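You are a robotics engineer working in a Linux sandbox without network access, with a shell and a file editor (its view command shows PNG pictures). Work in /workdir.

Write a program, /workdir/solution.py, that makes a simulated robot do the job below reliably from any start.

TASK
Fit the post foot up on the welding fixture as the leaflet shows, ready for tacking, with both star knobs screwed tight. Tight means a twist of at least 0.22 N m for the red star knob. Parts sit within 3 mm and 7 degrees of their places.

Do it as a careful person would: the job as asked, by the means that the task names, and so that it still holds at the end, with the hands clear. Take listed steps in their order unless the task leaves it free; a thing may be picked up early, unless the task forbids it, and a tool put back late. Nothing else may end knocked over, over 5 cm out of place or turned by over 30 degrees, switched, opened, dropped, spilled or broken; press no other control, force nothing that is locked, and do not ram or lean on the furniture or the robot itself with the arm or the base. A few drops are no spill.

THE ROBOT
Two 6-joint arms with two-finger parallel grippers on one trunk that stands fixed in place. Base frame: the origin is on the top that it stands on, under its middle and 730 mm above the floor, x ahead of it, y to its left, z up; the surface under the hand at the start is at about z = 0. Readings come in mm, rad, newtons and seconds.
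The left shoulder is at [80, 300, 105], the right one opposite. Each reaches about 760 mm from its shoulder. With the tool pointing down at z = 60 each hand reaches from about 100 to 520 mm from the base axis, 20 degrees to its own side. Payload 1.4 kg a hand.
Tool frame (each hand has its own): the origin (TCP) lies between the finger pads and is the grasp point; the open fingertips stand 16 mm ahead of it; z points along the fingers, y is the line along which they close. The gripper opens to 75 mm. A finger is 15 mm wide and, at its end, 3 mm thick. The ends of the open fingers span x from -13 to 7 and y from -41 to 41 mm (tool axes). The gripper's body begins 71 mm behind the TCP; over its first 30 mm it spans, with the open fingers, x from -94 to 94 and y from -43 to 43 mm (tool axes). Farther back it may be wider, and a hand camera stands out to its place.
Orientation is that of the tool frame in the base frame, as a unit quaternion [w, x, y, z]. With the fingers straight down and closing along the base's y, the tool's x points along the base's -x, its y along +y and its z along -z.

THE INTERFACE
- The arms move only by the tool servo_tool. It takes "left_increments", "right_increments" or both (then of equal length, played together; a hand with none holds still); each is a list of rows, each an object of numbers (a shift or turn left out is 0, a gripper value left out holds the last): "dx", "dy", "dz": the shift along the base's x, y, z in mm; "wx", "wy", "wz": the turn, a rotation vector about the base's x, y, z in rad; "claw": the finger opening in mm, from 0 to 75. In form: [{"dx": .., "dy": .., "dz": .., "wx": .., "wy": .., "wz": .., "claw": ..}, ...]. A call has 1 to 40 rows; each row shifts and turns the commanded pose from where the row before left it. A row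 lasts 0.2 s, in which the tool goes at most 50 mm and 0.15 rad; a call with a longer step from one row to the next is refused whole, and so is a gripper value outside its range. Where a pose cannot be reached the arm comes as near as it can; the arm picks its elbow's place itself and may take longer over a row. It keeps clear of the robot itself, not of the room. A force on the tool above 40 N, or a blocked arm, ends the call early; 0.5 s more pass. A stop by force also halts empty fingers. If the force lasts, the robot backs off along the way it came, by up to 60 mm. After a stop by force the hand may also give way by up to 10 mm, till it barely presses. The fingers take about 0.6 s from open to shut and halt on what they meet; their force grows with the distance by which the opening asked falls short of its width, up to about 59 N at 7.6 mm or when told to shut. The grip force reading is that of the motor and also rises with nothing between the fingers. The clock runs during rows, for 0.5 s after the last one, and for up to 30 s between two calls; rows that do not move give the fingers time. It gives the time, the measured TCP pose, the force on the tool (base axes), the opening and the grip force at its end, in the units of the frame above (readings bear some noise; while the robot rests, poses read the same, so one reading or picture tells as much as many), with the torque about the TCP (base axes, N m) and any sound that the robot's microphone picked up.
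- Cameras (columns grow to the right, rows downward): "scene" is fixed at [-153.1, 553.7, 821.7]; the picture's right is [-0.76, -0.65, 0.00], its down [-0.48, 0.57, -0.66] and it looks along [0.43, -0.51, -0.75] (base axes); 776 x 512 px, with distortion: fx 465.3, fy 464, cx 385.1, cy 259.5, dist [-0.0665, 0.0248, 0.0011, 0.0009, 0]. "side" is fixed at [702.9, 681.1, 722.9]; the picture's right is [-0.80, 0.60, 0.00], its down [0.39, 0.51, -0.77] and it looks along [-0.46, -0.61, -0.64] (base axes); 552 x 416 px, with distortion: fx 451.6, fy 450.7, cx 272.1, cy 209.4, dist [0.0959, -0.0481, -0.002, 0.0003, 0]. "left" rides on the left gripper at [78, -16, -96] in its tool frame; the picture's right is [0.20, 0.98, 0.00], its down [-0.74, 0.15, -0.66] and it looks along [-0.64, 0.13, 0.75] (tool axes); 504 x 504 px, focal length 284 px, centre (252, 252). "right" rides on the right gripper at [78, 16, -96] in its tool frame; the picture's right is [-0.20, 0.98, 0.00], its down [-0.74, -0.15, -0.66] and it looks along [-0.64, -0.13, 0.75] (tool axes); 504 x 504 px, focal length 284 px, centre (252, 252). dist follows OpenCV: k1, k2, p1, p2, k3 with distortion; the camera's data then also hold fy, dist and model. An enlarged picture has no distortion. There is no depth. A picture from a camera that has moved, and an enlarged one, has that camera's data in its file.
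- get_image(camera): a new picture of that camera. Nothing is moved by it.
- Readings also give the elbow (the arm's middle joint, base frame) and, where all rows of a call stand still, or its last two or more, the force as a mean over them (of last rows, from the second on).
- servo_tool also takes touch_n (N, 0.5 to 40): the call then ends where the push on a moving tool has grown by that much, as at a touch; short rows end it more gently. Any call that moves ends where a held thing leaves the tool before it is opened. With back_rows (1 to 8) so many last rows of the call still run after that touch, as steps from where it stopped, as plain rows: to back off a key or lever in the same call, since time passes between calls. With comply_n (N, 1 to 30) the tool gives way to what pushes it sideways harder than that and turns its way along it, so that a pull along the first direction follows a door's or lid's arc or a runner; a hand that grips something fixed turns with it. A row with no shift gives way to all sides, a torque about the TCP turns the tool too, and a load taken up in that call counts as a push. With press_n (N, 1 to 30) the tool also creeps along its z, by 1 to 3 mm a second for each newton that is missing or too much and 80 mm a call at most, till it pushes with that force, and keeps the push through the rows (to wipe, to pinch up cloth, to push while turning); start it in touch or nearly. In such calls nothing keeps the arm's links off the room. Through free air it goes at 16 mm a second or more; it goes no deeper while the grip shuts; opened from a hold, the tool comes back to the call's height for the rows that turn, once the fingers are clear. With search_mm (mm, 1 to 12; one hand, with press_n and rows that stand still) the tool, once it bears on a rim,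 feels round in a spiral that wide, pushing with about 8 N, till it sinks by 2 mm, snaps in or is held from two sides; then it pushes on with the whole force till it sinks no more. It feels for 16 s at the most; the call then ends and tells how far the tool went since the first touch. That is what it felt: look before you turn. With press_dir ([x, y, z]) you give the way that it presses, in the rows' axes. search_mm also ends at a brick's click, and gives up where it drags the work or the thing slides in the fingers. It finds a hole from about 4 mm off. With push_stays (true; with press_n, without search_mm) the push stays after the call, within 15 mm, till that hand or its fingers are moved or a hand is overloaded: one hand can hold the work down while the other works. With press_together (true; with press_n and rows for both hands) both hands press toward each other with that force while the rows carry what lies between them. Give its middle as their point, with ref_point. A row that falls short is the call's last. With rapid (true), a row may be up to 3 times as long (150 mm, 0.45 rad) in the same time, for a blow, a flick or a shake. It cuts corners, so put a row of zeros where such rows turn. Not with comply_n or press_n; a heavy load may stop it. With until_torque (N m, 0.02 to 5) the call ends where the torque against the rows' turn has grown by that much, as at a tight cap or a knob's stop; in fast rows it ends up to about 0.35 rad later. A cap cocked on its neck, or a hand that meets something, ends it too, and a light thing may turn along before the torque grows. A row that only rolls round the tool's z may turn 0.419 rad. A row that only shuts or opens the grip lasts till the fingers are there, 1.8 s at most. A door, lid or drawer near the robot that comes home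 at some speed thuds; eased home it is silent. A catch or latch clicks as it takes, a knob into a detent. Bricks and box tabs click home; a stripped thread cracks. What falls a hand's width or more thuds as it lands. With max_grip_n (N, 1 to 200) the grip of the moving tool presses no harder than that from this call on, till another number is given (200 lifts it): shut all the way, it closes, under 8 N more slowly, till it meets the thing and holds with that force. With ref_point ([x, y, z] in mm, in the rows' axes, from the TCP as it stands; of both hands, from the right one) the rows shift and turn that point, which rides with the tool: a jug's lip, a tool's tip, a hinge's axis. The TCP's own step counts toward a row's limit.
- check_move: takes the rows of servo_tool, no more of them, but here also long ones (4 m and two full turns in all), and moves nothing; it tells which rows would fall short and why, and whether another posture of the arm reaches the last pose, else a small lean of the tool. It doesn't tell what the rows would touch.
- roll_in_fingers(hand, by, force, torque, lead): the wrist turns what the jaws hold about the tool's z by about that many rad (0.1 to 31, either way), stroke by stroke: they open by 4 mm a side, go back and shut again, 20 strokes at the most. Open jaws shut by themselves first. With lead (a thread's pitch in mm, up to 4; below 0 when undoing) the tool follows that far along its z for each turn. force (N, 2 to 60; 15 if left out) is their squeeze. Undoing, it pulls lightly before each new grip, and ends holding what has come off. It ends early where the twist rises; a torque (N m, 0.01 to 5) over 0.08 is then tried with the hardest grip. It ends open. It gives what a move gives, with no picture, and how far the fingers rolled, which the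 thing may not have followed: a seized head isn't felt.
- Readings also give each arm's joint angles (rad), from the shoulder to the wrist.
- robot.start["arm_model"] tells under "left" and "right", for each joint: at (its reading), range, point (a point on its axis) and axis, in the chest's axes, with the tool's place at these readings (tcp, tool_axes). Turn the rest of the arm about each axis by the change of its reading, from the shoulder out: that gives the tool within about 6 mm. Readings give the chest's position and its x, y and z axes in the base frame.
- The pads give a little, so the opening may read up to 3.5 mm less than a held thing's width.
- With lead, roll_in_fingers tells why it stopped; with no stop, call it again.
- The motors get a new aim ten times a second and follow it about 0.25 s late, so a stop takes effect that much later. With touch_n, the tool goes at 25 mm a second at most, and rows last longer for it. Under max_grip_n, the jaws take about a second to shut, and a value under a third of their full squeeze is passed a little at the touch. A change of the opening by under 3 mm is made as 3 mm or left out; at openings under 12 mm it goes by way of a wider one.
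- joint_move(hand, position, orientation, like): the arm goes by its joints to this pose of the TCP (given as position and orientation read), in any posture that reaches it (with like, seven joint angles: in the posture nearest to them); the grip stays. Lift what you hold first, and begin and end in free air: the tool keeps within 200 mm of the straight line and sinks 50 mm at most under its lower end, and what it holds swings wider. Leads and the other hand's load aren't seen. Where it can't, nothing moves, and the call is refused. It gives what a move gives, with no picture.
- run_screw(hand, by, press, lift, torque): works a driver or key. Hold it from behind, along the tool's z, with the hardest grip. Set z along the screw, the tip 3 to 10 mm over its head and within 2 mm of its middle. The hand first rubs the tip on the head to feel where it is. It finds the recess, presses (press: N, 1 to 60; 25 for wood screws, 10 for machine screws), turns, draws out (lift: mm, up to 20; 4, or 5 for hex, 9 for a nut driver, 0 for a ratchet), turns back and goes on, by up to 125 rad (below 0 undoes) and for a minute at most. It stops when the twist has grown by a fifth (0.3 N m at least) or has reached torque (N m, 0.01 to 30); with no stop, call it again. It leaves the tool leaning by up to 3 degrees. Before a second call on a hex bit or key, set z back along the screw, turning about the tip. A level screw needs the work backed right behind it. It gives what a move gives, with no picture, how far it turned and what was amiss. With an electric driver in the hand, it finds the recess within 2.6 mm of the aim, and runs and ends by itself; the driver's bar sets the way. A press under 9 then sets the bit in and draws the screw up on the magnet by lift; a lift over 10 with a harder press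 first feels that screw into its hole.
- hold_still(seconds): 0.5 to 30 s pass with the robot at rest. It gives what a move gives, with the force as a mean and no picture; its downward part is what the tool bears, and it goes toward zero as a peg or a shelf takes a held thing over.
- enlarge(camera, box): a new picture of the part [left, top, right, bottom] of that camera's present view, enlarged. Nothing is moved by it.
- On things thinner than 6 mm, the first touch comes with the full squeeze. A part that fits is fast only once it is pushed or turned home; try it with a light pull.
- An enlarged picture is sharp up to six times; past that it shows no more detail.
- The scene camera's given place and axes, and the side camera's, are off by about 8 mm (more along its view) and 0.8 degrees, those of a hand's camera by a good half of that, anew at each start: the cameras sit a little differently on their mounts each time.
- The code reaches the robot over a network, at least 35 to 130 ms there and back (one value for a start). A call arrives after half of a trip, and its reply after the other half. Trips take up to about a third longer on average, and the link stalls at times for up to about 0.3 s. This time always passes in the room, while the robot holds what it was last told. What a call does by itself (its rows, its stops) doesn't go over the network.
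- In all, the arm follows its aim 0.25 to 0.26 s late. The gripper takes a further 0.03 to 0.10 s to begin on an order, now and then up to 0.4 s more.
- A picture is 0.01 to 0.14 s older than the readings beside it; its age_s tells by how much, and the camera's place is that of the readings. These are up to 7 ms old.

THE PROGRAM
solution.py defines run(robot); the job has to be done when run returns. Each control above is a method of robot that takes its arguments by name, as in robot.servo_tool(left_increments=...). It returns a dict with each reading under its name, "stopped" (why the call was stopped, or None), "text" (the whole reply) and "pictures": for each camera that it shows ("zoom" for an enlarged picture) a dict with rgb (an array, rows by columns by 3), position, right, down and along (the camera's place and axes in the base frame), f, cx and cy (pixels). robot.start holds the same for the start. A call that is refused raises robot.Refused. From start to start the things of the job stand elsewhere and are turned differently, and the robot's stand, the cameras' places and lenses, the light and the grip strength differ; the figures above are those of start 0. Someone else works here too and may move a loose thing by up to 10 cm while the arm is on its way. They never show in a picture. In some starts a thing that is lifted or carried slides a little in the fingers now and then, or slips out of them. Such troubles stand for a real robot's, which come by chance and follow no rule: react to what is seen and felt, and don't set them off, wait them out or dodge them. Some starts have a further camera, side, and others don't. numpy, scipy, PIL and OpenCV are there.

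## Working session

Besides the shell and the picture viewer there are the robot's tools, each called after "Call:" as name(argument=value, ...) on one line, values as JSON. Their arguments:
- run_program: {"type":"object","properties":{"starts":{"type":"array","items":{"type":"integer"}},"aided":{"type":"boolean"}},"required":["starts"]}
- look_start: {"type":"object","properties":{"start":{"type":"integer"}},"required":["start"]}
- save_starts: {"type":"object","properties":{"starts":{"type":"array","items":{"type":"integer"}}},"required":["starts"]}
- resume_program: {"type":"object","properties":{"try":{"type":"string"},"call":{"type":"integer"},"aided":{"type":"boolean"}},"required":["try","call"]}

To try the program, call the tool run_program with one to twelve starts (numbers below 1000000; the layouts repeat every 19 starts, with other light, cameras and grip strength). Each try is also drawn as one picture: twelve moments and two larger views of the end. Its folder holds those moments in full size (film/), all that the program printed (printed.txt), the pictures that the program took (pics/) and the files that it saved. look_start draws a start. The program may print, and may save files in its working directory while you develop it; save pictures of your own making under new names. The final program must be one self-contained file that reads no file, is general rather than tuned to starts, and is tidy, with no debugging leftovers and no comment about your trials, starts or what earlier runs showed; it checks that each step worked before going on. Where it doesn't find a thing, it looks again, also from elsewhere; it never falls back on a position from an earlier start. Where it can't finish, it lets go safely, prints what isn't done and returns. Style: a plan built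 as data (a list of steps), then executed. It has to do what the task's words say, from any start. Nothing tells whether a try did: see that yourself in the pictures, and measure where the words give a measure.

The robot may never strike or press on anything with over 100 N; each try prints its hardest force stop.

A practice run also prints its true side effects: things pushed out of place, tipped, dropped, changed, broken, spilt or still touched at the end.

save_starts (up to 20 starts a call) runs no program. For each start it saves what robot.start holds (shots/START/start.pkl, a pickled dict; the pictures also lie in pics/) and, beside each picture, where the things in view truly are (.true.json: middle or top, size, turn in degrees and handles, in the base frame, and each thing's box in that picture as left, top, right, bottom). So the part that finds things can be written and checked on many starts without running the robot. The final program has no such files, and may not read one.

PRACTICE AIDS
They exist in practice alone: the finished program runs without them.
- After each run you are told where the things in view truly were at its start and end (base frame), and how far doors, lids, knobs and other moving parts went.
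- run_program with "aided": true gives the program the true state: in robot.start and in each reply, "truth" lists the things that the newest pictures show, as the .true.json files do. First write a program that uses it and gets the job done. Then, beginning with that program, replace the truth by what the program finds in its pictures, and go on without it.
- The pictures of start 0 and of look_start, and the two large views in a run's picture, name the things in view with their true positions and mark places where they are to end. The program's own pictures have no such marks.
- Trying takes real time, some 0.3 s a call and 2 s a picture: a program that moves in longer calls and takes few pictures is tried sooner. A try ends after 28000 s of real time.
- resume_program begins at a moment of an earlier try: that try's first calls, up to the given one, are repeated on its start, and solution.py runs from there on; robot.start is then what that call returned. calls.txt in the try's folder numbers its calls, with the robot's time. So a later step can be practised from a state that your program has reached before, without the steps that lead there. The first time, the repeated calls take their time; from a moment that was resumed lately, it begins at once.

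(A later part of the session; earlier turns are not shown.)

```bash
cd /workdir && cat src/g_arm.py
```

```text
# ---------------------------------------------------------------- the arms

GRIP = 40
FELL_SHORT = "fell short of its aim"
ROW_KEYS = ("dx", "dy", "dz", "wx", "wy", "wz")
ERROR_SPREAD = np.r_[[6.] * 3, [1.5 * DEG] * 3, [2 * DEG] * 3, [3 * DEG, 5 * DEG], [4.] * 3, [.4 * DEG] * 3]


@functools.lru_cache(None)
def hand_points(hand, opening):
    """Points all over the hand, and how many margins each has to keep."""
    fingers = fingers_shape(opening, 5.)
    tips = fingers.corners[fingers.corners[:, 2] > 0]
    camera = apply(MOUNTS[hand], list(itertools.product((-13, 13), (-13, 13), (-24, 1))))
    bracket = np.linspace((4, 0, -108), apply(MOUNTS[hand], (0, 0, -18)), 5)
    belly = list(itertools.product((-76, -56, -36, -16), (-24, 0, 24), (-66,)))
    points = np.r_[tips, fingers.samples[:, :3], body_shape(opening).samples[:, :3], belly, camera, bracket]
    points = points[(points[:, 2] > -125) | (points[:, 2] < -190)]
    return points, np.where(points[:, 2] < -25, 2, 1)


@functools.lru_cache(None)
def hand_hull(hand, opening):
    """The hand's outermost points, those of its camera, and some between them."""
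    points = hand_points(hand, opening)[0]
    return np.r_[points[ConvexHull(points).vertices], points[points[:, 0] > 60], points[::11]]


class Arm:
    """One arm. Angles are those of the motors; poses are true ones, by the errors that calibration has found."""

    def __init__(self, robot, hand, world):
        self.robot, self.hand, self.world, self.other = robot, hand, world, None
        self.load = self.grasp = self.meant = self.width = None
        self.set_errors(np.zeros(len(ERROR_SPREAD)))
        self.note(robot.start)
        self.command = self.reading
        self.barred = []
        self.home = joints(hand, pose(shoulder(hand)) @ turn(EZ, 8 * SIDE[hand]) @ shift(190, 0, 190) @ turn(EY, -20) @ DOWN)

    def set_errors(self, errors):
        """The errors are a nudge of the arm's foot, offsets of five joints, and a nudge of the camera."""
        foot = pose(shoulder(self.hand))
        self.errors, self.base = errors, nudge(foot, errors[:6]) @ inv(foot)
        self.offsets, self.mount = np.r_[0, errors[6:11]], nudge(MOUNTS[self.hand], errors[11:])

    def note(self, reply):
        self.reading = pose(reply[self.hand + "_position"], from_quaternion(reply[self.hand + "_orientation"]))
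        self.q, self.opening = joints(self.hand, self.reading), reply[self.hand + "_gripper_width"]
        self.force, self.twist = np.array(reply[self.hand + "_contact_force"]), reply[self.hand + "_moment"][2]
        if self.load:
            self.load.T = self.tool() @ inv(self.grasp)

    def tool(self, q=None):
        return self.base @ forward(self.hand, (self.q if q is None else q) + self.offsets)

    def solve(self, T):
        return joints(self.hand, inv(self.base) @ T) - self.offsets

    def camera_jacobian(self, q):
        """The camera's pose, and its nudge for each of the errors."""
        T, points, axes = chain(self.hand, q + self.offsets)
        T = self.base @ T
        camera = T @ self.mount
        points = np.r_[[apply(self.base, shoulder(self.hand))] * 3, apply(self.base, points[1:]), [camera[:3, 3]] * 3]
        axes = np.r_[np.eye(3), axes[1:] @ self.base[:3, :3].T, T[:3, :3].T]
        turns = np.c_[cross(axes, camera[:3, 3] - points), axes]
        return camera, np.r_[np.eye(3, 6), turns[:8], np.c_[T[:3, :3].T, np.zeros((3, 3))], turns[8:]].T

    def rods(self, q=None):
        """The foot, upper arm, forearm and wrist, and the hand lengthwise and across."""
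        T, p, _ = chain(self.hand, self.q if q is None else q)
        p = apply(self.base, np.concatenate([p[..., :5, :], apply(T, [(0, 0, -25), (-70, 0, -85), (70, 0, -100)])], -2))
        return [Rod(p[..., i, :], p[..., i + 1, :], radius) for i, radius in ((0, 49), (1, 36), (2, 44), (3, 40), (4, 50), (6, 45))]

    def blockers(self, margin=2.):
        T, opening = self.tool(), round(self.opening)
        return [(fingers_shape(opening), T, margin), (body_shape(opening), T, margin)] + [
            (rod, SAME, margin + 5) for rod in self.rods()[:3]]

    def clearance(self, q, opening, others, extra=None):
        """For each of a stack of postures, by how much the arm keeps clear of itself, and of the other arm's rods."""
        hull, rods = hand_hull(self.hand, round(opening)), self.rods(q)
        true = apply(self.tool(q), hull if extra is None else np.r_[hull, extra[::len(extra) // 20 + 1]])
        both = np.concatenate([true, apply(self.base @ forward(self.hand, q), hull)], 1)
        links = np.concatenate([np.linspace(rod.a, rod.b, 4, axis=1)[:, 1:] for rod in rods[1:4]], 1)
        apart = [np.minimum(rod.distance(true).min(1), rod.distance(links).min(1) - 40) - margin
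                 for rod, margin in zip(others, (12, 40, 40, 35, 40, 40))]
        return np.min([rod.distance(both).min(1) for rod in rods[:2]], 0), np.min(apart, 0)

    def room(self, q, opening, relief, others=None, extra=None, spare=8):
        """For each of a stack of postures, the margins that the arm keeps: 0 is too few, 3 is all.
        The other arm is at home unless its rods are given."""
        points, needed = hand_points(self.hand, round(opening))
        if extra is not None:
            points, needed = np.r_[points, extra], np.r_[needed, np.ones(len(extra), int)]
        kept = relief.room(apply(self.tool(q).astype(np.float32), points.astype(np.float32)))
        near = np.minimum(*self.clearance(q, opening, others or self.other.rods(self.other.home), extra))
        links = np.concatenate([np.linspace(rod.a, rod.b, 5, axis=1)[:, 1:] for rod in self.rods(q)[1:4]], 1)
        clear = (kept >= needed).all(1) & (links[..., 2] > relief.height(links, 1 + (spare > 0)) + 35).all(1)
        return np.minimum(kept.min(1), np.digitize(near - spare, (0, 6, 12))) * clear

    def strain(self, *postures):
        """The cost of postures by their nearness to the joints' stops and to where the arm could not get."""
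        margin = np.min([slack(q) for q in postures], 0)
        barred = np.any([np.abs(q - bar).max(-1) < .25 for q in postures for bar in self.barred], 0)
        return np.where(margin > .045, .08 / (np.abs(margin) + .02) + 8 * barred, np.inf)

    def refuges(self, relief):
        """The home posture, and those farther to the arm's own side for which there is room."""
        q = self.home + np.outer([0, 35, 70], [SIDE[self.hand] * DEG, 0, 0, 0, 0, 0])
        return list(q[:1 + int(np.cumprod(self.room(q[1:], 75, relief) == 3).sum())])

    # -------- moving

    def call(self, control, **arguments):
        try:
            reply = getattr(self.robot, control)(**arguments)
        except self.robot.Refused as refusal:
            raise Trouble(f"{control} was refused: {refusal}")
        self.note(reply)
        self.other.note(reply)
        return reply

    def send(self, path, claw=None, **options):
        """Play a row for each posture of the path; why it was stopped, if it was."""
        if not np.isfinite(path).all():
            raise Blocked(self, self.aim, "cannot reach a pose")
        rows = []
        for target in forward(self.hand, np.array(path)):
            d = gap(self.command, target)
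            count = int(max(norm(d[:3]) / 48, norm(d[3:]) / .145) / (3 if options.get("rapid") else 1)) + 1
            step = np.r_[(d[:3] / count).round(1), (d[3:] / count).round(3)]
            for _ in range(count):
                rows.append(dict(zip(ROW_KEYS, step.tolist())))
                self.command = nudge(self.command, step)
        if claw is not None:
            rows[min(len(rows) - 1, 4)]["claw"] = float(np.clip(claw, 0, 75))
        for first in range(0, len(rows), 40):
            reply = self.call("servo_tool", **{self.hand + "_increments": rows[first:first + 40]}, **options)
            stopped = reply["stopped"] or "out of reach" in reply["text"] and FELL_SHORT
            if stopped or first + 40 >= len(rows) and norm(gap(self.command, self.reading)[:3]) > 40:
                note("SHORT", [l[:60] for l in reply["text"].split("\n") if "row" in l and not stopped])
                self.command = self.reading
                return stopped or FELL_SHORT

    @property
    def aim(self):
        return joints(self.hand, self.command)

    def line(self, start, end, step=12.):
        """Postures along the straight line between two postures, without the first."""
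        A = self.tool(start)
        d = gap(A, self.tool(end))
        count = int(max(norm(d[:3]), norm(d[3:]) * 200) / step) + 1
        path = self.solve(np.array([nudge(A, d * (i + 1) / count) for i in range(count)]))
        return list(np.where(slack(path)[:, None] > 0, path, np.linspace(start, end, count + 1)[1:]))

    def friction(self, q):
        """The angles by which friction holds the joints back from their aims."""
        reach = norm(forward(self.hand, q)[:2, 3] - shoulder(self.hand)[:2]) * (1 + .7 * (self.load.kind.mass if self.load else 0))
        return (np.array([5.5, 8, 11, 9, 15, 14.5]) + reach * np.array([0, .036, .022, .014, 0, 0])) / 1000

    def shake(self, q, swings=7):
        """A dying swing round a posture, from just over the joints' friction to under it."""
        swing = self.friction(q) * [1, 1, -1, 1, 1, 1]
        return [q + swing * size * (-1) ** i for i, size in enumerate(np.linspace(1.25, .55, swings)) for _ in range(2)] + [q]

    def dip(self, high, low):
        """Rise to one posture and sink to a lower one, each joint pushed past its friction; the miss."""
        push = self.friction(high) * np.where(low < high - .004, -1, 1)
        self.follow([high - 1.4 * push] * 3 + list(np.linspace(high, low, 4)[1:] + push))
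        return gap(forward(self.hand, low), self.reading)

    def ahead(self, path):
        """The path from its second posture on, with each joint's aim ahead by its friction."""
        return list(path + .8 * self.friction(path[0]) * np.tanh(np.gradient(path, axis=0) / .002))[1:]

    def creep(self, q):
        """Land at a posture, keeping closely to the straight line there."""
        self.follow(self.ahead(np.array([self.aim] + self.line(self.aim, q, 4.))) + [q], landing=True)

    def trace(self, tools, **options):
        """Take the hand closely through poses; why it was stopped, if it was."""
        return self.send(self.ahead(self.solve(np.array(tools))), **options)

    def roll(self, centre, start, end, pace=7, lead=0., **options):
        """Turn the hand about the z of the pose centre from one angle to another, by pace degrees a row."""
        angles = np.linspace(start, end, int(abs(end - start) / pace) + 3)
        return self.trace([centre @ shift(z=lead * (angle - start) / 360) @ turn(EZ, angle) for angle in angles], **options)

    def sweep(self, centre, opening):
        """The least and the greatest angle to which the hand is free to roll about the z of the pose centre."""
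        ends, relief = [], self.world.relief()
        others = self.other.rods(self.other.refuges(relief)[-1])
        for side in (-1, 1):
            q = self.solve(centre @ np.array([turn(EZ, side * angle) for angle in range(5, 250, 5)]))
            free = slack(q) > .06
            free[free] = self.room(q[free], opening, relief, others) > 0 if free.any() else []
            ends.append(5 * side * int(np.argmin(np.r_[free, False])))
        return ends

    def allow_for(self, miss):
        """Take it that the arm will miss its next aims by as much."""
        self.command = nudge(self.command, miss)

    def glide(self, q, step=12., claw=None, landing=False, free=True):
        """Go straight to a posture."""
        if not slack(q) > -.02:
            raise Blocked(self, self.aim, "cannot reach a pose")
        self.follow(self.line(self.aim, q, step), claw, landing, free)

    def follow(self, path, claw=None, landing=False, free=True):
        """A landing ends in a dying shake that frees the joints from their friction.
        What a free hand is then still off is its sag, for which later moves allow."""
        stopped = self.send(path + self.shake(path[-1]) if landing else path, claw)
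        if stopped == FELL_SHORT:
            raise Blocked(self, path[-1], stopped)
        if stopped:
            raise Trouble(f"the {self.hand} arm was {stopped}")
        if landing:
            self.miss = gap(self.command, self.reading)
            self.allow_for(self.miss * free * (1 if norm(self.miss[:3]) > 2.5 else .5))

    def set_claw(self, opening):
        """Work the fingers alone; 0 shuts them on what is between them."""
        self.call("servo_tool", **{self.hand + "_increments": [{"claw": float(min(opening, 75))}, {}]}, max_grip_n=GRIP)

    def settle(self, q, within=1.2, step=12., claw=None):
        for _ in range(4):
            self.glide(q, step, claw, landing=True)
            if norm(self.miss[:3]) < within and norm(self.miss[3:]) < .01 * within:
                return

    def raised(self, q, height):
        """The posture up to that much straight above q; where the reach ends, the shoulder lifts the rest."""
        T = self.tool(q)
        for share in (1, .75, .5, .25, 0):
            above = self.solve(shift(z=height * share) @ T) if share else q.copy()
            if slack(above) > .02 and above[2] > min(q[2] - .1, .8) or not share:
                above[1] -= height * (1 - share) / max(norm(T[:2, 3] - shoulder(self.hand)[:2]), 150)
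                return above

    def route(self, start, goal, opening, tight):
        """A path up, across and down that clears all known things, if there is one.
        A tight one may come as near to the arms as its ends are."""
        relief, others = self.world.relief(), self.other.rods()
        held = apply(inv(self.grasp), self.load.shape.corners) if self.load else None
        spare = min(np.min(self.clearance(np.array([start, goal]), opening, others, held)), 0) - 3 if tight else 6
        points = hand_points(self.hand, round(opening))[0]
        points = points if held is None else np.r_[points, held]
        for up, down in sorted(itertools.product((0, 25, 50, 85, 130, 190), repeat=2), key=sum):
            a, b = self.raised(start, up), self.raised(goal, down)
            dense = np.linspace(a, b, int(np.abs(b - a).max() / .02) + 2)
            placed = apply(self.tool(dense), points)
            travelled = np.linalg.norm(placed[:, 0] - placed[0, 0], axis=1)
            to_go = np.linalg.norm(placed[:, 0] - placed[-1, 0], axis=1)
            needed = np.minimum(np.minimum(travelled, to_go) * .4, 16)
            above = (placed[..., 2] - np.maximum(relief.height(placed), self.world.unseen)).min(1)
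            if (above > needed).all() and self.room(dense, opening, relief, others, held, spare).all():
                break
        else:
            return None
        pace = .1 if self.load else .14
        count = int(1.4 * max(np.abs(b - a).max(), np.abs(b - a)[3:].sum() / 1.5) / pace) + 2
        across = [a + (b - a) * (1 - math.cos(math.pi * (i + 1) / count)) / 2 for i in range(count)]
        return (self.line(start, a, 20.) + [a] if up else []) + across + ([b] + self.line(b, goal, 15.) if down else [])

    def go(self, q, claw=None, landing=False):
        """Go to a posture by a clear path, if need be by way of the home posture."""
        drawn_in = [np.r_[yaw, self.home[1:]] for yaw in (self.aim[0], q[0])]
        for tight, stops in itertools.product((False, True), ([q], [self.home, q], drawn_in + [q])):
            legs = [self.route(a, b, claw or self.opening, tight) for a, b in zip([self.aim] + stops, stops)]
            if all(legs):
                return self.follow(sum(legs, []), claw, landing)
        raise Blocked(self, q, "has no clear path")

    def travel(self, q, claw=None, landing=False):
        """Go to a posture; the other arm draws back as far as is needed."""
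        if not slack(q) > -.02:
            raise Blocked(self, self.aim, "cannot reach a pose")
        for spare in (25, 90):
            with contextlib.suppress(Blocked):
                self.other.make_way(np.r_[np.linspace(self.raised(self.aim, 60), self.raised(q, 60), 12)[2:], [q]], spare)
                return self.go(q, claw, landing)
        self.go(q, claw, landing)

    def make_way(self, way, spare=25):
        """Draw back, unless the hand is loaded, until the other arm has so much to spare in the postures of its way."""
        places = [self.aim] + self.refuges(self.world.relief()) * (not self.load)
        best = np.argmax([min(self.other.clearance(way, 75, self.rods(q))[1].min(), spare) for q in places])
        if np.abs(places[best] - self.aim).max() > .1:
            self.go(places[best], claw=75)

    def withdraw(self):
        if np.abs(self.aim - self.home)[1:].max() > .1 or (self.aim - self.home)[0] * SIDE[self.hand] < -.1:
            self.travel(self.home, claw=None if self.load else 75)

    # -------- looking

    def watch(self, points):
        """Go where the camera shows these points past the other hand, unless it does so already."""
        point, screens = points.mean(0), self.other.blockers(0.)
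        turns = np.array(list(itertools.product(np.array([-20, 0, 25, 50]) * SIDE[self.hand], [0], [0], range(-30, 11, 10),
                                                range(-60, 61, 10), range(-110, 111, 10))))
        q = np.r_[[self.aim], self.home + turns * DEG]
        tools = self.tool(q)
        sight = unit(apply(np.linalg.inv(tools @ self.mount), [point])[:, 0])
        cost = np.linalg.norm(sight - unit([0, -.42, 1]), axis=1) + np.abs(q - self.home) @ [.06, .1, .1, .11, .17, .03]
        cost += np.maximum(210 - np.linalg.norm(tools[:, :2, 3] - point[:2], axis=1), 0) / 120 + 9 * (slack(q) < .1)
        cost[0] -= .2
        best = np.argsort(cost)[:400]
        q, cost, others = q[best], cost[best], self.other.rods()
        cost += np.maximum(40 - self.clearance(q, 75, others)[1], 0) / 30 + 9 * (self.room(q, 75, self.world.relief(), others) < 3)
        best = np.argsort(cost)[:100]
        for i in best:
            eye = (self.tool(q[i]) @ self.mount)[:3, 3]
            cost[i] += np.any([shape.hides(apply(inv(T), points), apply(inv(T), eye)) for shape, T, _ in screens], 0).mean()
        best = q[best[cost[best].argmin()]]
        if np.abs(best - self.aim).max() > .01:
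            with contextlib.suppress(Blocked):
                self.go(best, claw=75)

    def look(self, point=None, span=None):
        """A picture from this hand; given a point, enlarged to show a span of so many millimetres round it."""
        camera = self.tool() @ self.mount
        local = apply(inv(camera), point) if point is not None else None
        half = 252 if local is None else int(np.clip(142 * span / max(local[2], 1), 45, 252))
        if half > 235:
            reply = self.robot.get_image(camera=self.hand)
        else:
            u, v = np.clip(local[:2] / local[2] * 284 + 252, half, 504 - half).astype(int).tolist()
            reply = self.robot.enlarge(camera=self.hand, box=[u - half, v - half, u + half, v + half])
        view = View(next(iter(reply["pictures"].values())))
        view.arm, view.q, view.opening, view.T = self, self.q, self.opening, camera
        view.other_q, view.other_opening = self.other.q, self.other.opening
        view.hands = view.blockers = self.blockers() + self.other.blockers(3.)
        return view
```

```bash
cd /workdir && cat src/h_survey.py
```

```text
# ---------------------------------------------------------------- calibration and survey

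RINGS = np.array([(-30, -30, 0), (30, -30, 0), (30, 30, 0), (-30, 30, 0), (0, -60, 0), (0, 60, 0)], float)
LANDMARKS = [(FIXTURE, SAME), (FURNITURE, SAME)]
CAMERA_NOISE = spread(.45, .14)


def lever(offset):
    """Turns a nudge of one pose into the same motion as a nudge of a pose that far from it."""
    A = np.eye(6)
    A[:3, 3:] = np.cross(np.eye(3), offset).T
    return A


def resect(view, points, uv, start, covariance):
    """The pose near start that brings the points to those pixels, and its covariance."""
    T, prior = start, np.linalg.inv(covariance)
    for _ in range(4):
        here = view.pixels(apply(T, points)).ravel()
        J = np.array([view.pixels(apply(nudge(T, d), points)).ravel() - here for d in np.eye(6) * 1e-4]).T * 1e4
        H = J.T @ J + prior
        T = nudge(T, np.linalg.solve(H, J.T @ (uv.ravel() - here) + prior @ gap(T, start)))
    return T, np.linalg.inv(H)


def find_rings(view):
    """The fixture as fitted from its white and yellow rings on, if the picture shows them."""
    x, y = np.meshgrid(np.arange(60, 620, 1.5), np.arange(-520, 520, 1.5), indexing="ij")
    grey = cv2.cvtColor(view.rgb, cv2.COLOR_RGB2GRAY).astype(np.float32)
    flat = np.sqrt(sample(grey, view.pixels(np.dstack([x, y, np.full(x.shape, DECK)]))))
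    on, off = (np.sort([np.roll(flat, tuple((offset / 1.5).round().astype(int)), (0, 1))
                        for offset in circle(radius, sides=10)], 0) for radius in (6.8, 13))
    ringed = on[1] - np.maximum(flat, off[-2])
    peaks = np.argwhere((ringed > .5) & (ringed == cv2.dilate(ringed, np.ones((11, 11)))))
    peaks = tuple(peaks[np.argsort(-ringed[tuple(peaks.T)])[:16]].T)
    model, spots, found = RINGS @ [1, 1j, 0], x[peaks] + 1j * y[peaks], []
    for (a, b), (i, j) in itertools.product(itertools.combinations(spots, 2), itertools.permutations(range(4), 2)):
        factor = (b - a) / (model[j] - model[i])
        if abs(abs(factor) - 1) < .22 and factor.real > .5:
            centre = a - factor * model[i]
            misses = np.abs(centre + factor * model[:, None] - spots)
            near = misses.min(1) < 8
            if near.sum() >= 5:
                found.append((np.minimum(misses.min(1), 8).sum(), centre, factor, near, spots[misses.argmin(1)[near]]))
    if not found:
        return Fit(SAME)
    _, centre, factor, near, spots = min(found, key=lambda entry: entry[0])
    uv = view.pixels(np.c_[spots.real, spots.imag, np.full(len(spots), DECK)])
    T = shift(centre.real, centre.imag, DECK) @ turn(EZ, np.angle(factor, deg=True))
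    T, covariance = resect(view, RINGS[near], uv, T, spread([40, 40, 25], 3.5))
    rough = locate([view], LANDMARKS[:1], T, 2 * covariance + spread(.7, .2), tries=5)
    return refine([view], LANDMARKS, rough.T, rough.T, 2 * covariance, (4, 3))


class Calibration:
    """Finds both arms' errors and the fixture's place from pictures of the fixture and of the fingers."""

    def __init__(self, arms, world):
        self.arms, self.world, self.first = arms, world, world.fixture
        self.sightings, self.count = [], len(ERROR_SPREAD)
        self.prior = np.diag(1 / np.r_[ERROR_SPREAD, ERROR_SPREAD, 40, 40, .2] ** 2)
        self.x, self.covariance = np.zeros(len(self.prior)), np.linalg.inv(self.prior)

    def jacobian(self, arm, q):
        """The camera's pose, and its nudge against the fixture for each unknown."""
        camera, own = arm.camera_jacobian(q)
        J, first = np.zeros((6, len(self.x))), self.arms.index(arm) * self.count
        J[:, first:first + self.count] = own
        J[:, -3:] = -lever(camera[:3, 3] - self.world.fixture[:3, 3])[:, [0, 1, 5]]
        return camera, J

    def doubt(self, arm, q):
        J = self.jacobian(arm, q)[1]
        return J @ self.covariance @ J.T + CAMERA_NOISE

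    def add(self, view):
        """Learn from this picture, if it shows the fixture or its furniture well."""
        F = self.world.fixture
        A = lever(F[:3, 3] - view.eye)
        doubt = A @ self.doubt(view.arm, view.q) @ A.T
        fit = find_rings(view) if np.trace(doubt[:2, :2]) > 20 else Fit(F)
        if fit.share < .6 and np.trace(doubt[:2, :2]) < 200:
            fit = locate([view], LANDMARKS, F, 2 * doubt)
        if fit.share < .6 or fit.length < 450:
            return False
        information = A.T @ fit.information @ A
        self.sightings.append((view.arm, view.q, inv(fit.T) @ view.T,
                               np.linalg.solve(np.eye(6) + information @ CAMERA_NOISE, information)))
        self.solve()
        return True

    def solve(self):
        for _ in range(3):
            H, g = self.prior.copy(), -self.prior @ self.x
            for arm, q, camera, information in self.sightings:
                modelled, J = self.jacobian(arm, q)
                miss = gap(modelled, self.world.fixture @ camera)
                weight = 1 if len(self.sightings) < 12 else min(1, 25 / (miss @ information @ miss + 1e-9)) ** .5
                H, g = H + weight * J.T @ information @ J, g + weight * J.T @ information @ miss
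            self.covariance = np.linalg.inv(H)
            self.x = self.x + self.covariance @ g
            self.world.set_fixture(nudge(self.first, np.r_[self.x[-3:-1], 0, 0, 0, self.x[-1]]))
            for i, arm in enumerate(self.arms):
                arm.set_errors(self.x[i * self.count:(i + 1) * self.count])


def lookouts():
    """High postures from which a hand's camera looks down on the table."""
    planar = []
    for radius, tilt in itertools.product((150, 220, 300, 370), (0, 14)):
        column = joints("left", np.array([shift(60 + radius, 300, z) @ turn(EY, -tilt) @ DOWN for z in range(180, 110, -5)]))
        planar += list(column[slack(column) > .1][:1, 1:4])
    wrists = [(0, 0)] + [(side * s, roll * s) for s in (1, -1) for side, roll in ((0, 45), (0, 90), (-25, 80), (-45, 90), (20, 80))]
    return np.array([[yaw * DEG, *bends, side * DEG, roll * DEG] for bends in planar for yaw in range(-105, 106, 15)
                     for side, roll in wrists])


def in_sight(cameras, points, farthest=420):
    """For each camera pose and point, whether the point shows above the fingers, large and not too slantwise."""
    offsets = (points - cameras[:, None, :3, 3]).astype(np.float32)
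    local, distance = offsets @ cameras[:, :3, :3].astype(np.float32), np.linalg.norm(offsets, axis=-1)
    across, down = local[..., 0] / local[..., 2], local[..., 1] / local[..., 2]
    inside = (local[..., 2] > 0) & (np.abs(across) < .8) & (down > -.8) & (down < -.08)
    return inside & (distance < farthest) & (-offsets[..., 2] > .55 * distance)


class Survey:
    """Chooses and takes the pictures that calibrate the arms and show the table."""

    def __init__(self, arms, world):
        self.arms, self.world, self.views, self.calibration = arms, world, [], None
        self.lookouts = lookouts()

    def free_lookouts(self, arm, floor=105):
        """The lookouts at which the hand is clear of all known things and above any loose part."""
        q = self.lookouts
        points = apply(arm.tool(q), hand_points(arm.hand, 75)[0][::3])
        clear = (points[..., 2] > np.maximum(self.world.relief().height(points) + 30, floor)).all(1)
        clear &= (points[..., 1] * SIDE[arm.hand] > -120).all(1) & (q[:, 0] * SIDE[arm.hand] > -80 * DEG)
        return q[clear][arm.room(q[clear], 75, self.world.relief(), spare=2) == 3]

    def take(self, choices, point=None, span=None):
        """Pictures from those of the chosen (arm, posture) pairs that can be got to."""
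        views = []
        for arm, q in choices:
            try:
                arm.other.withdraw()
                arm.travel(q, claw=75, landing=True)
                views.append(arm.look(point, span))
            except Trouble as trouble:
                print(f"A picture was left out, for {trouble}.")
        return views

    def find_fixture(self):
        for (yaw, radius), arm in itertools.product(((-42, 190), (-15, 190), (-60, 215), (-35, 250)), self.arms):
            T = pose(shoulder(arm.hand)) @ turn(EZ, yaw * SIDE[arm.hand]) @ shift(radius, 0, 150) @ DOWN
            for view in self.take([(arm, arm.solve(T))]):
                fit = find_rings(view)
                if fit.share > .6:
                    self.world.set_fixture(shift(*fit.T[:2, 3], DECK) @ turn(EZ, rotvec(fit.T[:3, :3])[2] / DEG))
                    self.calibration = Calibration(self.arms, self.world)
                    self.learn(view)
                    return
        raise Trouble("the fixture was not found")

    def calibrate(self, arm, count=7):
        """Look at the rings first, then at the landmarks from the postures that teach the most."""
        calibration, F, q = self.calibration, self.world.fixture, self.free_lookouts(arm)
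        cameras = arm.tool(q) @ arm.mount
        marks = apply(F, np.r_[FIXTURE.samples[::25, :3], FURNITURE.samples[::25, :3]])
        shown = in_sight(cameras, marks).mean(1)
        slant = unit(cameras[:, :3, 3] - F[:3, 3])[:, 2]
        ringed = in_sight(cameras, apply(F, 1.7 * RINGS), 600).mean(1) + slant
        fresh = np.ones(len(q), bool)
        for _ in range(2 * count):
            learned = sum(sighting[0] is arm for sighting in calibration.sightings)
            if learned == count:
                return
            merit = np.where(fresh, ringed if learned < 3 else shown, -1)
            choices = np.argsort(-merit)[:(1, 15, 15, 120)[min(learned, 3)]]
            best = max(choices, key=lambda i: np.linalg.slogdet(calibration.doubt(arm, q[i]))[1])
            fresh &= np.abs(q - q[best]).max(1) > .3
            self.learn(*self.take([(arm, q[best])]))
        raise Trouble(f"the {arm.hand} arm could not be calibrated")

    def cover(self, points, times=2, known=()):
        """New pictures, so that with the known ones each point of the table is seen that many times."""
        choices = [(arm, q) for arm in self.arms for q in self.free_lookouts(arm)]
        cameras = np.array([arm.tool(q) @ arm.mount for arm, q in choices])
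        shown = in_sight(cameras, points)
        needed = times - sum(in_sight(view.T[None], points)[0].astype(int) for view in known) + np.zeros(len(points), int)
        chosen = []
        while True:
            gains = shown @ np.maximum(needed, 0).astype(np.float32)
            best = int(np.argmax(gains))
            if gains[best] < max(1, len(points) / 70):
                break
            chosen.append(choices[best])
            needed = needed - shown[best]
            shown[np.linalg.norm(cameras[:, :3, 3] - cameras[best, :3, 3], axis=1) < 60] = False
        chosen.sort(key=lambda choice: (choice[0].hand, choice[1][0] * SIDE[choice[0].hand]))
        return self.take(chosen)

    def learn(self, *views):
        """Keep the pictures, calibrate with them and give all kept ones their new camera poses."""
        for view in views:
            self.views.append(view)
            self.calibration.add(view)
        for view in self.views:
            view.T = view.arm.tool(view.q) @ view.arm.mount

    def table(self, step=25.):
        points, usable = table_grid(self.world, step)
        return points[usable]

    def explore(self):
        """Calibrate the arms and find the fixture, the leaflet and the parts."""
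        world = self.world
        self.find_fixture()
        guess = world.add(leaflet_shape(720), world.fixture @ shift(190, -20, -DECK), name="leaflet")
        for arm in self.arms:
            self.calibrate(arm)
        self.learn(*self.cover(self.table(), 2, self.views))
        world.things.remove(guess)
        world.add(LEAFLET, find_leaflet(self.views, world).T, name="leaflet")
        self.learn(*self.cover(self.table(), 2, self.views))
        missing = find_racked(self.views, world)
        if not find_loose(self.views, world, missing + LOOSE, self.close_ups):
            world.unseen = 60.
        self.views.clear()

    def close_ups(self, point, span, count=2):
        """Enlarged pictures of one place from different sides."""
        choices = [(arm, q) for arm in self.arms for q in self.free_lookouts(arm)]
        cameras = np.array([arm.tool(q) @ arm.mount for arm, q in choices])
        around = point + np.c_[circle(span / 3, sides=6), np.zeros(6)]
        sights, views = unit(cameras[:, :3, 3] - point), []
        worth = in_sight(cameras, around, 520).mean(1) ** 2 * (1.2 - np.abs(sights[:, 2] - .85)) ** 2
        for _ in range(count):
            best = int(np.argmax(worth))
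            if worth[best] > .1:
                views += self.take([choices[best]], point, span)
            worth *= np.clip(np.linalg.norm(sights - sights[best], axis=1) * 1.6, 0, 1)
        return views

    def search(self, kind, near=None):
        """Look for a part round a place, then farther and farther from it."""
        points, views = self.table(), []
        for radius in (999, 999) if near is None else (130, 260, 999):
            area = points if near is None else points[np.linalg.norm((points - near)[:, :2], axis=1) < radius]
            views += self.cover(area, 2 if near is not None or not views else 4, views)
            if not find_loose(views, self.world, [kind], self.close_ups, near):
                return self.world.things[-1]
        raise Trouble(f"no {kind.name} was found")
```

```bash
cd /workdir && cat src/i_find.py
```

```text
# ---------------------------------------------------------------- finding the parts

RACKED = [(SOLE, shift(115, -255, -10)), (CROWN, shift(115, -395, -10))] + [
    (kind, shift(x, y, z)) for x in (-33, 23) for kind, y, z in ((CHEEK, -265, -6), (WEB, -343, -18), (GUSSET, -414, -6))]
LOOSE = [KNOB, KNOB, STRAP, STRAP, POST, POST, PIN, PIN, PIPE, BAR, BAR]
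SURE, LIKELY = .55, .45


def best_views(views, point, count):
    """The views that show the point largest, from different sides."""
    around = point + np.r_[np.c_[circle(12, sides=6), np.full(6, 6)], [[0, 0, 12]]]
    worth = np.array([view.sees(around).mean() * view.scale(point) for view in views])
    sights, chosen = unit([view.eye - point for view in views]), []
    while len(chosen) < count and worth.max() > .3:
        best = int(np.argmax(worth))
        chosen.append(views[best])
        worth *= np.clip(np.linalg.norm(sights - sights[best], axis=1) * 1.5, .4, 1)
        worth[best] = 0
    return chosen


def evidence(view, colour, world):
    """For each pixel, whether it shows an unknown thing of that colour (None is grey), and whether it can tell."""
    if view.bare is None:
        view.bare = ~view.hidden(view.hands)
    fitted = [thing for thing in world.things if thing.step]
    unlike = [thing for thing in fitted if not colour or thing.kind.colour != colour and (thing.kind, colour) != (KNOB, YELLOW)]
    screens = [(thing.shape, thing.T, 14. if thing.shape is LEAFLET else 2.) for thing in world.things if thing not in world.cell[:2] + unlike]
    tells = view.bare & ~view.hidden(screens)
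    if colour:
        return view.coloured(colour) & tells, tells
    gx, gy = view.slopes()
    known = sum(view.coloured(c).astype(np.uint8) for c in (GREEN, YELLOW, BLUE, RED))
    view.blockers = view.hands
    outline = Outline(view, [(thing.shape, thing.T) for thing in world.cell[:2] + fitted], SAME, 9999)
    if len(outline.points):
        known[tuple(outline.project(SAME)[0].round().astype(int).T[::-1])] = 1
    zoom = view.f / 284
    energy = dot(gx, gx) + dot(gy, gy)
    edges = (energy > np.maximum(3, 1.5 * cv2.GaussianBlur(energy, (0, 0), 2))) & tells & (grown(known, 2 + 2 * zoom) == 0)
    return (grown(1 - grown(edges, 10 * zoom), 10 * zoom) == 0) & tells, tells


def grown(mask, radius):
    return (cv2.distanceTransform((mask == 0).astype(np.uint8), cv2.DIST_L2, 5) <= radius).astype(np.uint8)


def table_grid(world, step):
    """Points over the table, 9 mm above the furniture and the fitted parts, and which of them a hand can get to."""
    x, y = np.meshgrid(np.arange(-40, 680, step), np.arange(-760, 800, step), indexing="ij")
    points = np.dstack([x, y, np.zeros(x.shape)])
    free = Relief([thing for thing in world.things if not thing.kind]).ground(points) < 31
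    points[..., 2] = Relief([thing for thing in world.things if not thing.kind or thing.step]).ground(points) + 9
    local = apply(inv(world.fixture), points)
    reach = np.min([np.linalg.norm(points[..., :2] - shoulder(hand)[:2], axis=2) for hand in SIDE], 0)
    free |= (np.abs(local[..., :2]) < 110).all(-1)
    return points, (np.abs(local[..., 1]) < 605) & (local[..., 0] > -365) & free & (reach < 620) & (reach > 55)


def suspects(views, colour, world):
    """Patches of the table where most views show an unknown thing of that colour, the largest first."""
    points, usable = table_grid(world, 3.)
    votes, voters = np.zeros((2, usable.sum()))
    for view in views:
        shown, tells = view.odd = evidence(view, colour, world)
        uv = view.pixels(points[usable])
        weight = np.minimum(view.f / np.linalg.norm(points[usable] - view.eye, axis=1), 1.5) ** 2
        votes += weight * sample(shown.astype(np.float32), uv)
        voters += weight * sample(tells.astype(np.float32), uv)
    marked = np.zeros(usable.shape, np.uint8)
    marked[usable] = votes > .55 * voters + .12
    count, labels = cv2.connectedComponents(cv2.morphologyEx(marked, cv2.MORPH_CLOSE, np.ones((3, 3))))
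    patches = [points[labels == label] for label in range(1, count)]
    return sorted((patch for patch in patches if len(patch) >= 6), key=len, reverse=True)


def backing(views, kind, T):
    """How much of a part at this pose lies on what the views show as unknown."""
    points, votes, voters = apply(T, kind.core), 0, 0
    for view in views:
        uv = view.pixels(points[view.sees(points)])
        votes, voters = (total + sample(mask.astype(np.float32), uv).sum() for total, mask in zip((votes, voters), view.odd))
    return votes / (voters + .1 * len(points))


def rate(views, kind, fit, world):
    """Give a fit its merit: edges found, lying on something unknown, borne by something and not inside it."""
    middle, core, skin = (apply(fit.T, points) for points in (kind.shape.middle, kind.core, kind.skin))
    near = [thing for thing in world.things if norm(thing.middle - middle) < thing.shape.radius + kind.shape.radius + 20]
    inside, touch = (np.min([points[:, 2]] + [thing.shape.distance(apply(inv(thing.T), points)) for thing in near], 0)
                     for points in (core, skin))
    fit.merit = (fit.share + .08 * math.log(fit.length / sum(view.scale(middle) for view in views) / 135 + .01)
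                 + .5 * min(backing(views, kind, fit.T) - .8, 0) - .006 * fit.surprise - 1.2 * np.mean(inside < -1)
                 - .04 * max(touch.min() - 4, -skin[:, 2].min() - 3, 0))
    return fit


def best_shift(views, kind, T, spots):
    """The score and pose of the best of the level shifts of T."""
    nudges = np.c_[spots, np.zeros((len(spots), 4))]
    score = sum(Outline(view, [(kind.shape, SAME)], T, 70).scores(T, nudges, 2.2 * view.scale(T[:3, 3])) for view in views)
    return score.max(), nudge(T, nudges[np.argmax(score)])


def guesses(views, kind, rest, place, spots):
    """For each turn of a part that rests so on a level, the score and pose of its best shift from the place."""
    repeats = len(kind.symmetries) if abs(rest[2, 2]) > .99 else 1
    for yaw in range(0, 360 // repeats, 15 if kind.shape.radius < 50 else 8):
        T = turn(EZ, yaw) @ rest
        yield best_shift(views, kind, pose(place - apply(T, kind.shape.middle) * [1, 1, 0]) @ T, spots)


def top(scored, count):
    return sorted(scored, key=lambda pair: -pair[0])[:count]


def floors(patch):
    """The middle of the patch on each of the levels that a thing may rest on there."""
    levels = np.unique((np.percentile(patch[:, 2] - 9, [10, 80]) / 8).round() * 8)
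    return [np.r_[patch.mean(0)[:2], level] for level in levels]


def identify(views, kind, patch, world):
    """The pose in which a part of this kind, resting on the patch, best fits the views."""
    views, doubt, fits = best_views(views, patch.mean(0), 4), spread(2.5, [5, 5, 6]), []
    spots = np.unique((patch[:, None, :2] + circle(4, sides=4) - patch.mean(0)[:2]).reshape(-1, 2) // 3.5, axis=0) * 3.5 + 1.75
    for place, rest in itertools.product(floors(patch), kind.rests) if views else ():
        for _, T in top(guesses(views[:3], kind, rest, place, spots[::len(spots) // 250 + 1]), 3):
            fits.append(rate(views, kind, settle_on(views, kind, T, doubt), world))
    for fit in sorted(fits, key=lambda fit: -fit.merit)[:2]:
        T = best_shift(views[:3], kind, fit.T, disc(.7 * kind.shape.radius, 2.))[1]
        if norm(gap(fit.T, T)) > 3:
            fits.append(rate(views, kind, settle_on(views, kind, T, doubt), world))
    return max(fits, key=lambda fit: fit.merit, default=Fit(SAME))


def disc(radius, step):
    """A grid of level shifts within the radius."""
    spots = np.array(list(itertools.product(np.arange(-radius, radius, step), repeat=2)))
    return spots[np.linalg.norm(spots, axis=1) < radius]


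def examine(views, kind, patch, world, rests):
    """The pose of a part at the patch that best fits enlarged pictures, each of which may be a little off."""
    spots, fits = disc(.6 * kind.shape.radius + 22, 3.), []
    for first in views[:2]:
        sight, first.blockers = align(EZ, unit(first.eye - patch.mean(0))), []
        scored = [pair for place, rest in itertools.product(floors(patch), rests)
                  for pair in top(guesses([first], kind, rest, place, spots), 12 // len(rests) + 1)]
        world.unveil(views)
        alone = [settle_on([first], kind, T, spread([2.5, 2.5, 8], 8, sight), 2) for _, T in top(scored, 10)]
        for _, fit in top([(rate([first], kind, fit, world).merit, fit) for fit in alone], 3):
            each = [fit if view is first else settle_on([view], kind, fit.T, spread([2, 2, 6], 2, sight)) for view in views]
            middles = [apply(one.T, kind.shape.middle) for one in each]
            weights = [(one.length + 1) * (np.eye(3) - .96 * np.outer(*[unit(view.eye - middles[0])] * 2)) for one, view in zip(each, views)]
            middle = np.linalg.solve(sum(weights), sum(weight @ point for weight, point in zip(weights, middles)))
            agreed = Fit(pose(middle - apply(fit.T, kind.shape.middle)) @ fit.T, np.mean([one.share for one in each]), sum(one.length for one in each))
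            agreed.surprise = sum(one.surprise for one in each if one is not fit)
            fits.append(rate(views, kind, agreed, world))
    return max(fits, key=lambda fit: fit.merit)


def settle_on(views, kind, T, doubt, tries=3):
    """Fit a part near the pose T; its doubt is about its middle, and a round part keeps its turn."""
    middle = pose(kind.shape.middle)
    if kind.round:
        keep = np.eye(6) - .98 * np.outer(*[np.r_[0, 0, 0, T[:3, 2]]] * 2)
        doubt = keep @ doubt @ keep.T
    fit = locate(views, [(kind.shape, inv(middle))], T @ middle, doubt, tries)
    fit.surprise, fit.T = surprise(fit.T, T @ middle, doubt), fit.T @ inv(middle)
    return fit


def levelled(kind, T, relief, eye):
    """The pose near T, and in line with it from the eye, in which the part rests on a level top; None if it leans."""
    turns = yaws(360) if kind.round else kind.symmetries
    ups = (turns[:, None, :3, :3] @ kind.ups[:, :, None]).reshape(-1, 3) @ T[:3, :3].T
    up, middle = ups[np.argmax(ups[:, 2])], apply(T, kind.shape.middle)
    level = pose(middle, align(up, EZ)) @ pose(-middle) @ T
    lowest, sight = apply(level, kind.shape.corners)[:, 2].min(), unit(eye - middle)
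    height = lowest - relief.ground(middle)
    rests = up[2] > math.cos(9 * DEG) and (abs(height) < 5 or lowest < 0)
    return pose(-height * sight / max(sight[2], .5)) @ level if rests else None


def fit_free(views, kind, fit, relief):
    """The fit of a free part, put level if the views allow that."""
    level = levelled(kind, fit.T, relief, np.mean([view.eye for view in views], 0))
    flat = fit if level is None else settle_on(views, kind, level, spread([2.5, 2.5, .04], [.05, .05, 4]))
    return flat if flat.share > fit.share - .12 else fit


def find_leaflet(views, world):
    foot = apply(world.fixture, [(240, y, 20 - DECK) for y in range(-330, 331, 30)])
    views = sorted(world.unveil(views), key=lambda view: -view.sees(foot).sum())[:7]
    fits = [locate(views, [(LEAFLET, SAME)], world.fixture @ shift(240, y, -DECK), spread([25, 18, .5], [.2, .6, 4.5]))
            for y in range(-160, 161, 40)]
    return max(fits, key=lambda fit: fit.share * fit.length ** .3)


def find_racked(views, world):
    """Look for the plates in their holders; the kinds of those that are not there."""
    things, missing = [world.add(kind.shape, world.fixture @ place, kind) for kind, place in RACKED], []
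    for thing in things:
        doubt = spread([6, 6, 1], [.5, .5, 4]) if thing.kind in (SOLE, CROWN) else spread(1, 1.2)
        fit = settle_on(best_views(world.unveil(views, thing), thing.middle, 4), thing.kind, thing.T, doubt)
        thing.T, thing.depth, thing.merit = fit.T, 12. * (thing.kind not in (SOLE, CROWN)), fit.share
        if fit.share < .4:
            world.things.remove(thing)
            missing.append(thing.kind)
    return missing


def find_loose(views, world, wanted, close_ups, near=None):
    """Look all over the views for parts of the wanted kinds, and closer where in doubt; the kinds not found."""
    wanted = list(wanted)

    def kinds():
        return [kind for kind in dict.fromkeys(wanted) if kind.colour == colour]

    def best(method, views, patch, *more):
        fits = [(method(world.unveil(views), kind, patch, world, *(getattr(kind, name) for name in more)), kind) for kind in kinds()]
        return max(fits, key=lambda pair: pair[0].merit)

    def accept(views, fit, kind):
        fit = fit_free(views, kind, settle_on(views, kind, fit.T, spread(1.5, 2)), world.relief())
        thing = world.add(kind.shape, fit.T, kind)
        thing.depth = min(max(world.relief(thing).ground(thing.middle) - apply(fit.T, kind.skin)[:, 2].min(), 0), 56)
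        wanted.remove(kind)
        note("found", kind.name, thing.middle.round(), thing.T[2, 2].round(2))

    def look_closer(patch):
        closer = close_ups(patch.mean(0), 2 * max(kind.shape.radius for kind in kinds()) + 90)
        for view in closer:
            view.odd = evidence(view, colour, world)
        for rests in ("rests", "tumbles") if closer else ():
            fit, kind = best(examine, closer, patch, rests)
            note("closer", rests, kind.name, patch.mean(0).round(), round(fit.share, 2), round(fit.merit, 2))
            if fit.merit > (SURE if rests == "rests" else LIKELY):
                accept(closer[:1], fit, kind)
                break
        keep(closer, [(kind.shape, fit.T)] if closer else [], patch=patch)

    for colour in dict.fromkeys(kind.colour for kind in sorted(wanted, key=lambda kind: not kind.colour)):
        patches, doubtful = suspects(views, colour, world), []
        patches.sort(key=lambda patch: (norm(patch.mean(0) - near) + 20 if near is not None else 1 + (patch[0, 0] < 30)) / len(patch) ** .3)
        patches = patches[:14]
        while patches and kinds():
            patch = patches.pop(0)
            fit, kind = best(identify, views, patch)
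            note("patch", len(patch), patch.mean(0).round(), kind.name.split()[-1], round(fit.merit, 2))
            if fit.merit > (.5 if colour else .7):
                accept(best_views(world.unveil(views), apply(fit.T, kind.shape.middle), 3), fit, kind)
            elif fit.merit > (.3 if colour else .5):
                look_closer(patch)
            else:
                doubtful.append((fit.merit, patch))
            rest = patch[world.things[-1].shape.distance(apply(inv(world.things[-1].T), patch)) > 12]
            patches += [rest] * (20 < len(rest) < len(patch))
        below = [] if near is None else [(.25, np.r_[near[:2], world.relief().ground(near) + 9][None])]
        for _, patch in top(doubtful + below, 5):
            if kinds():
                look_closer(patch)
    return wanted
```

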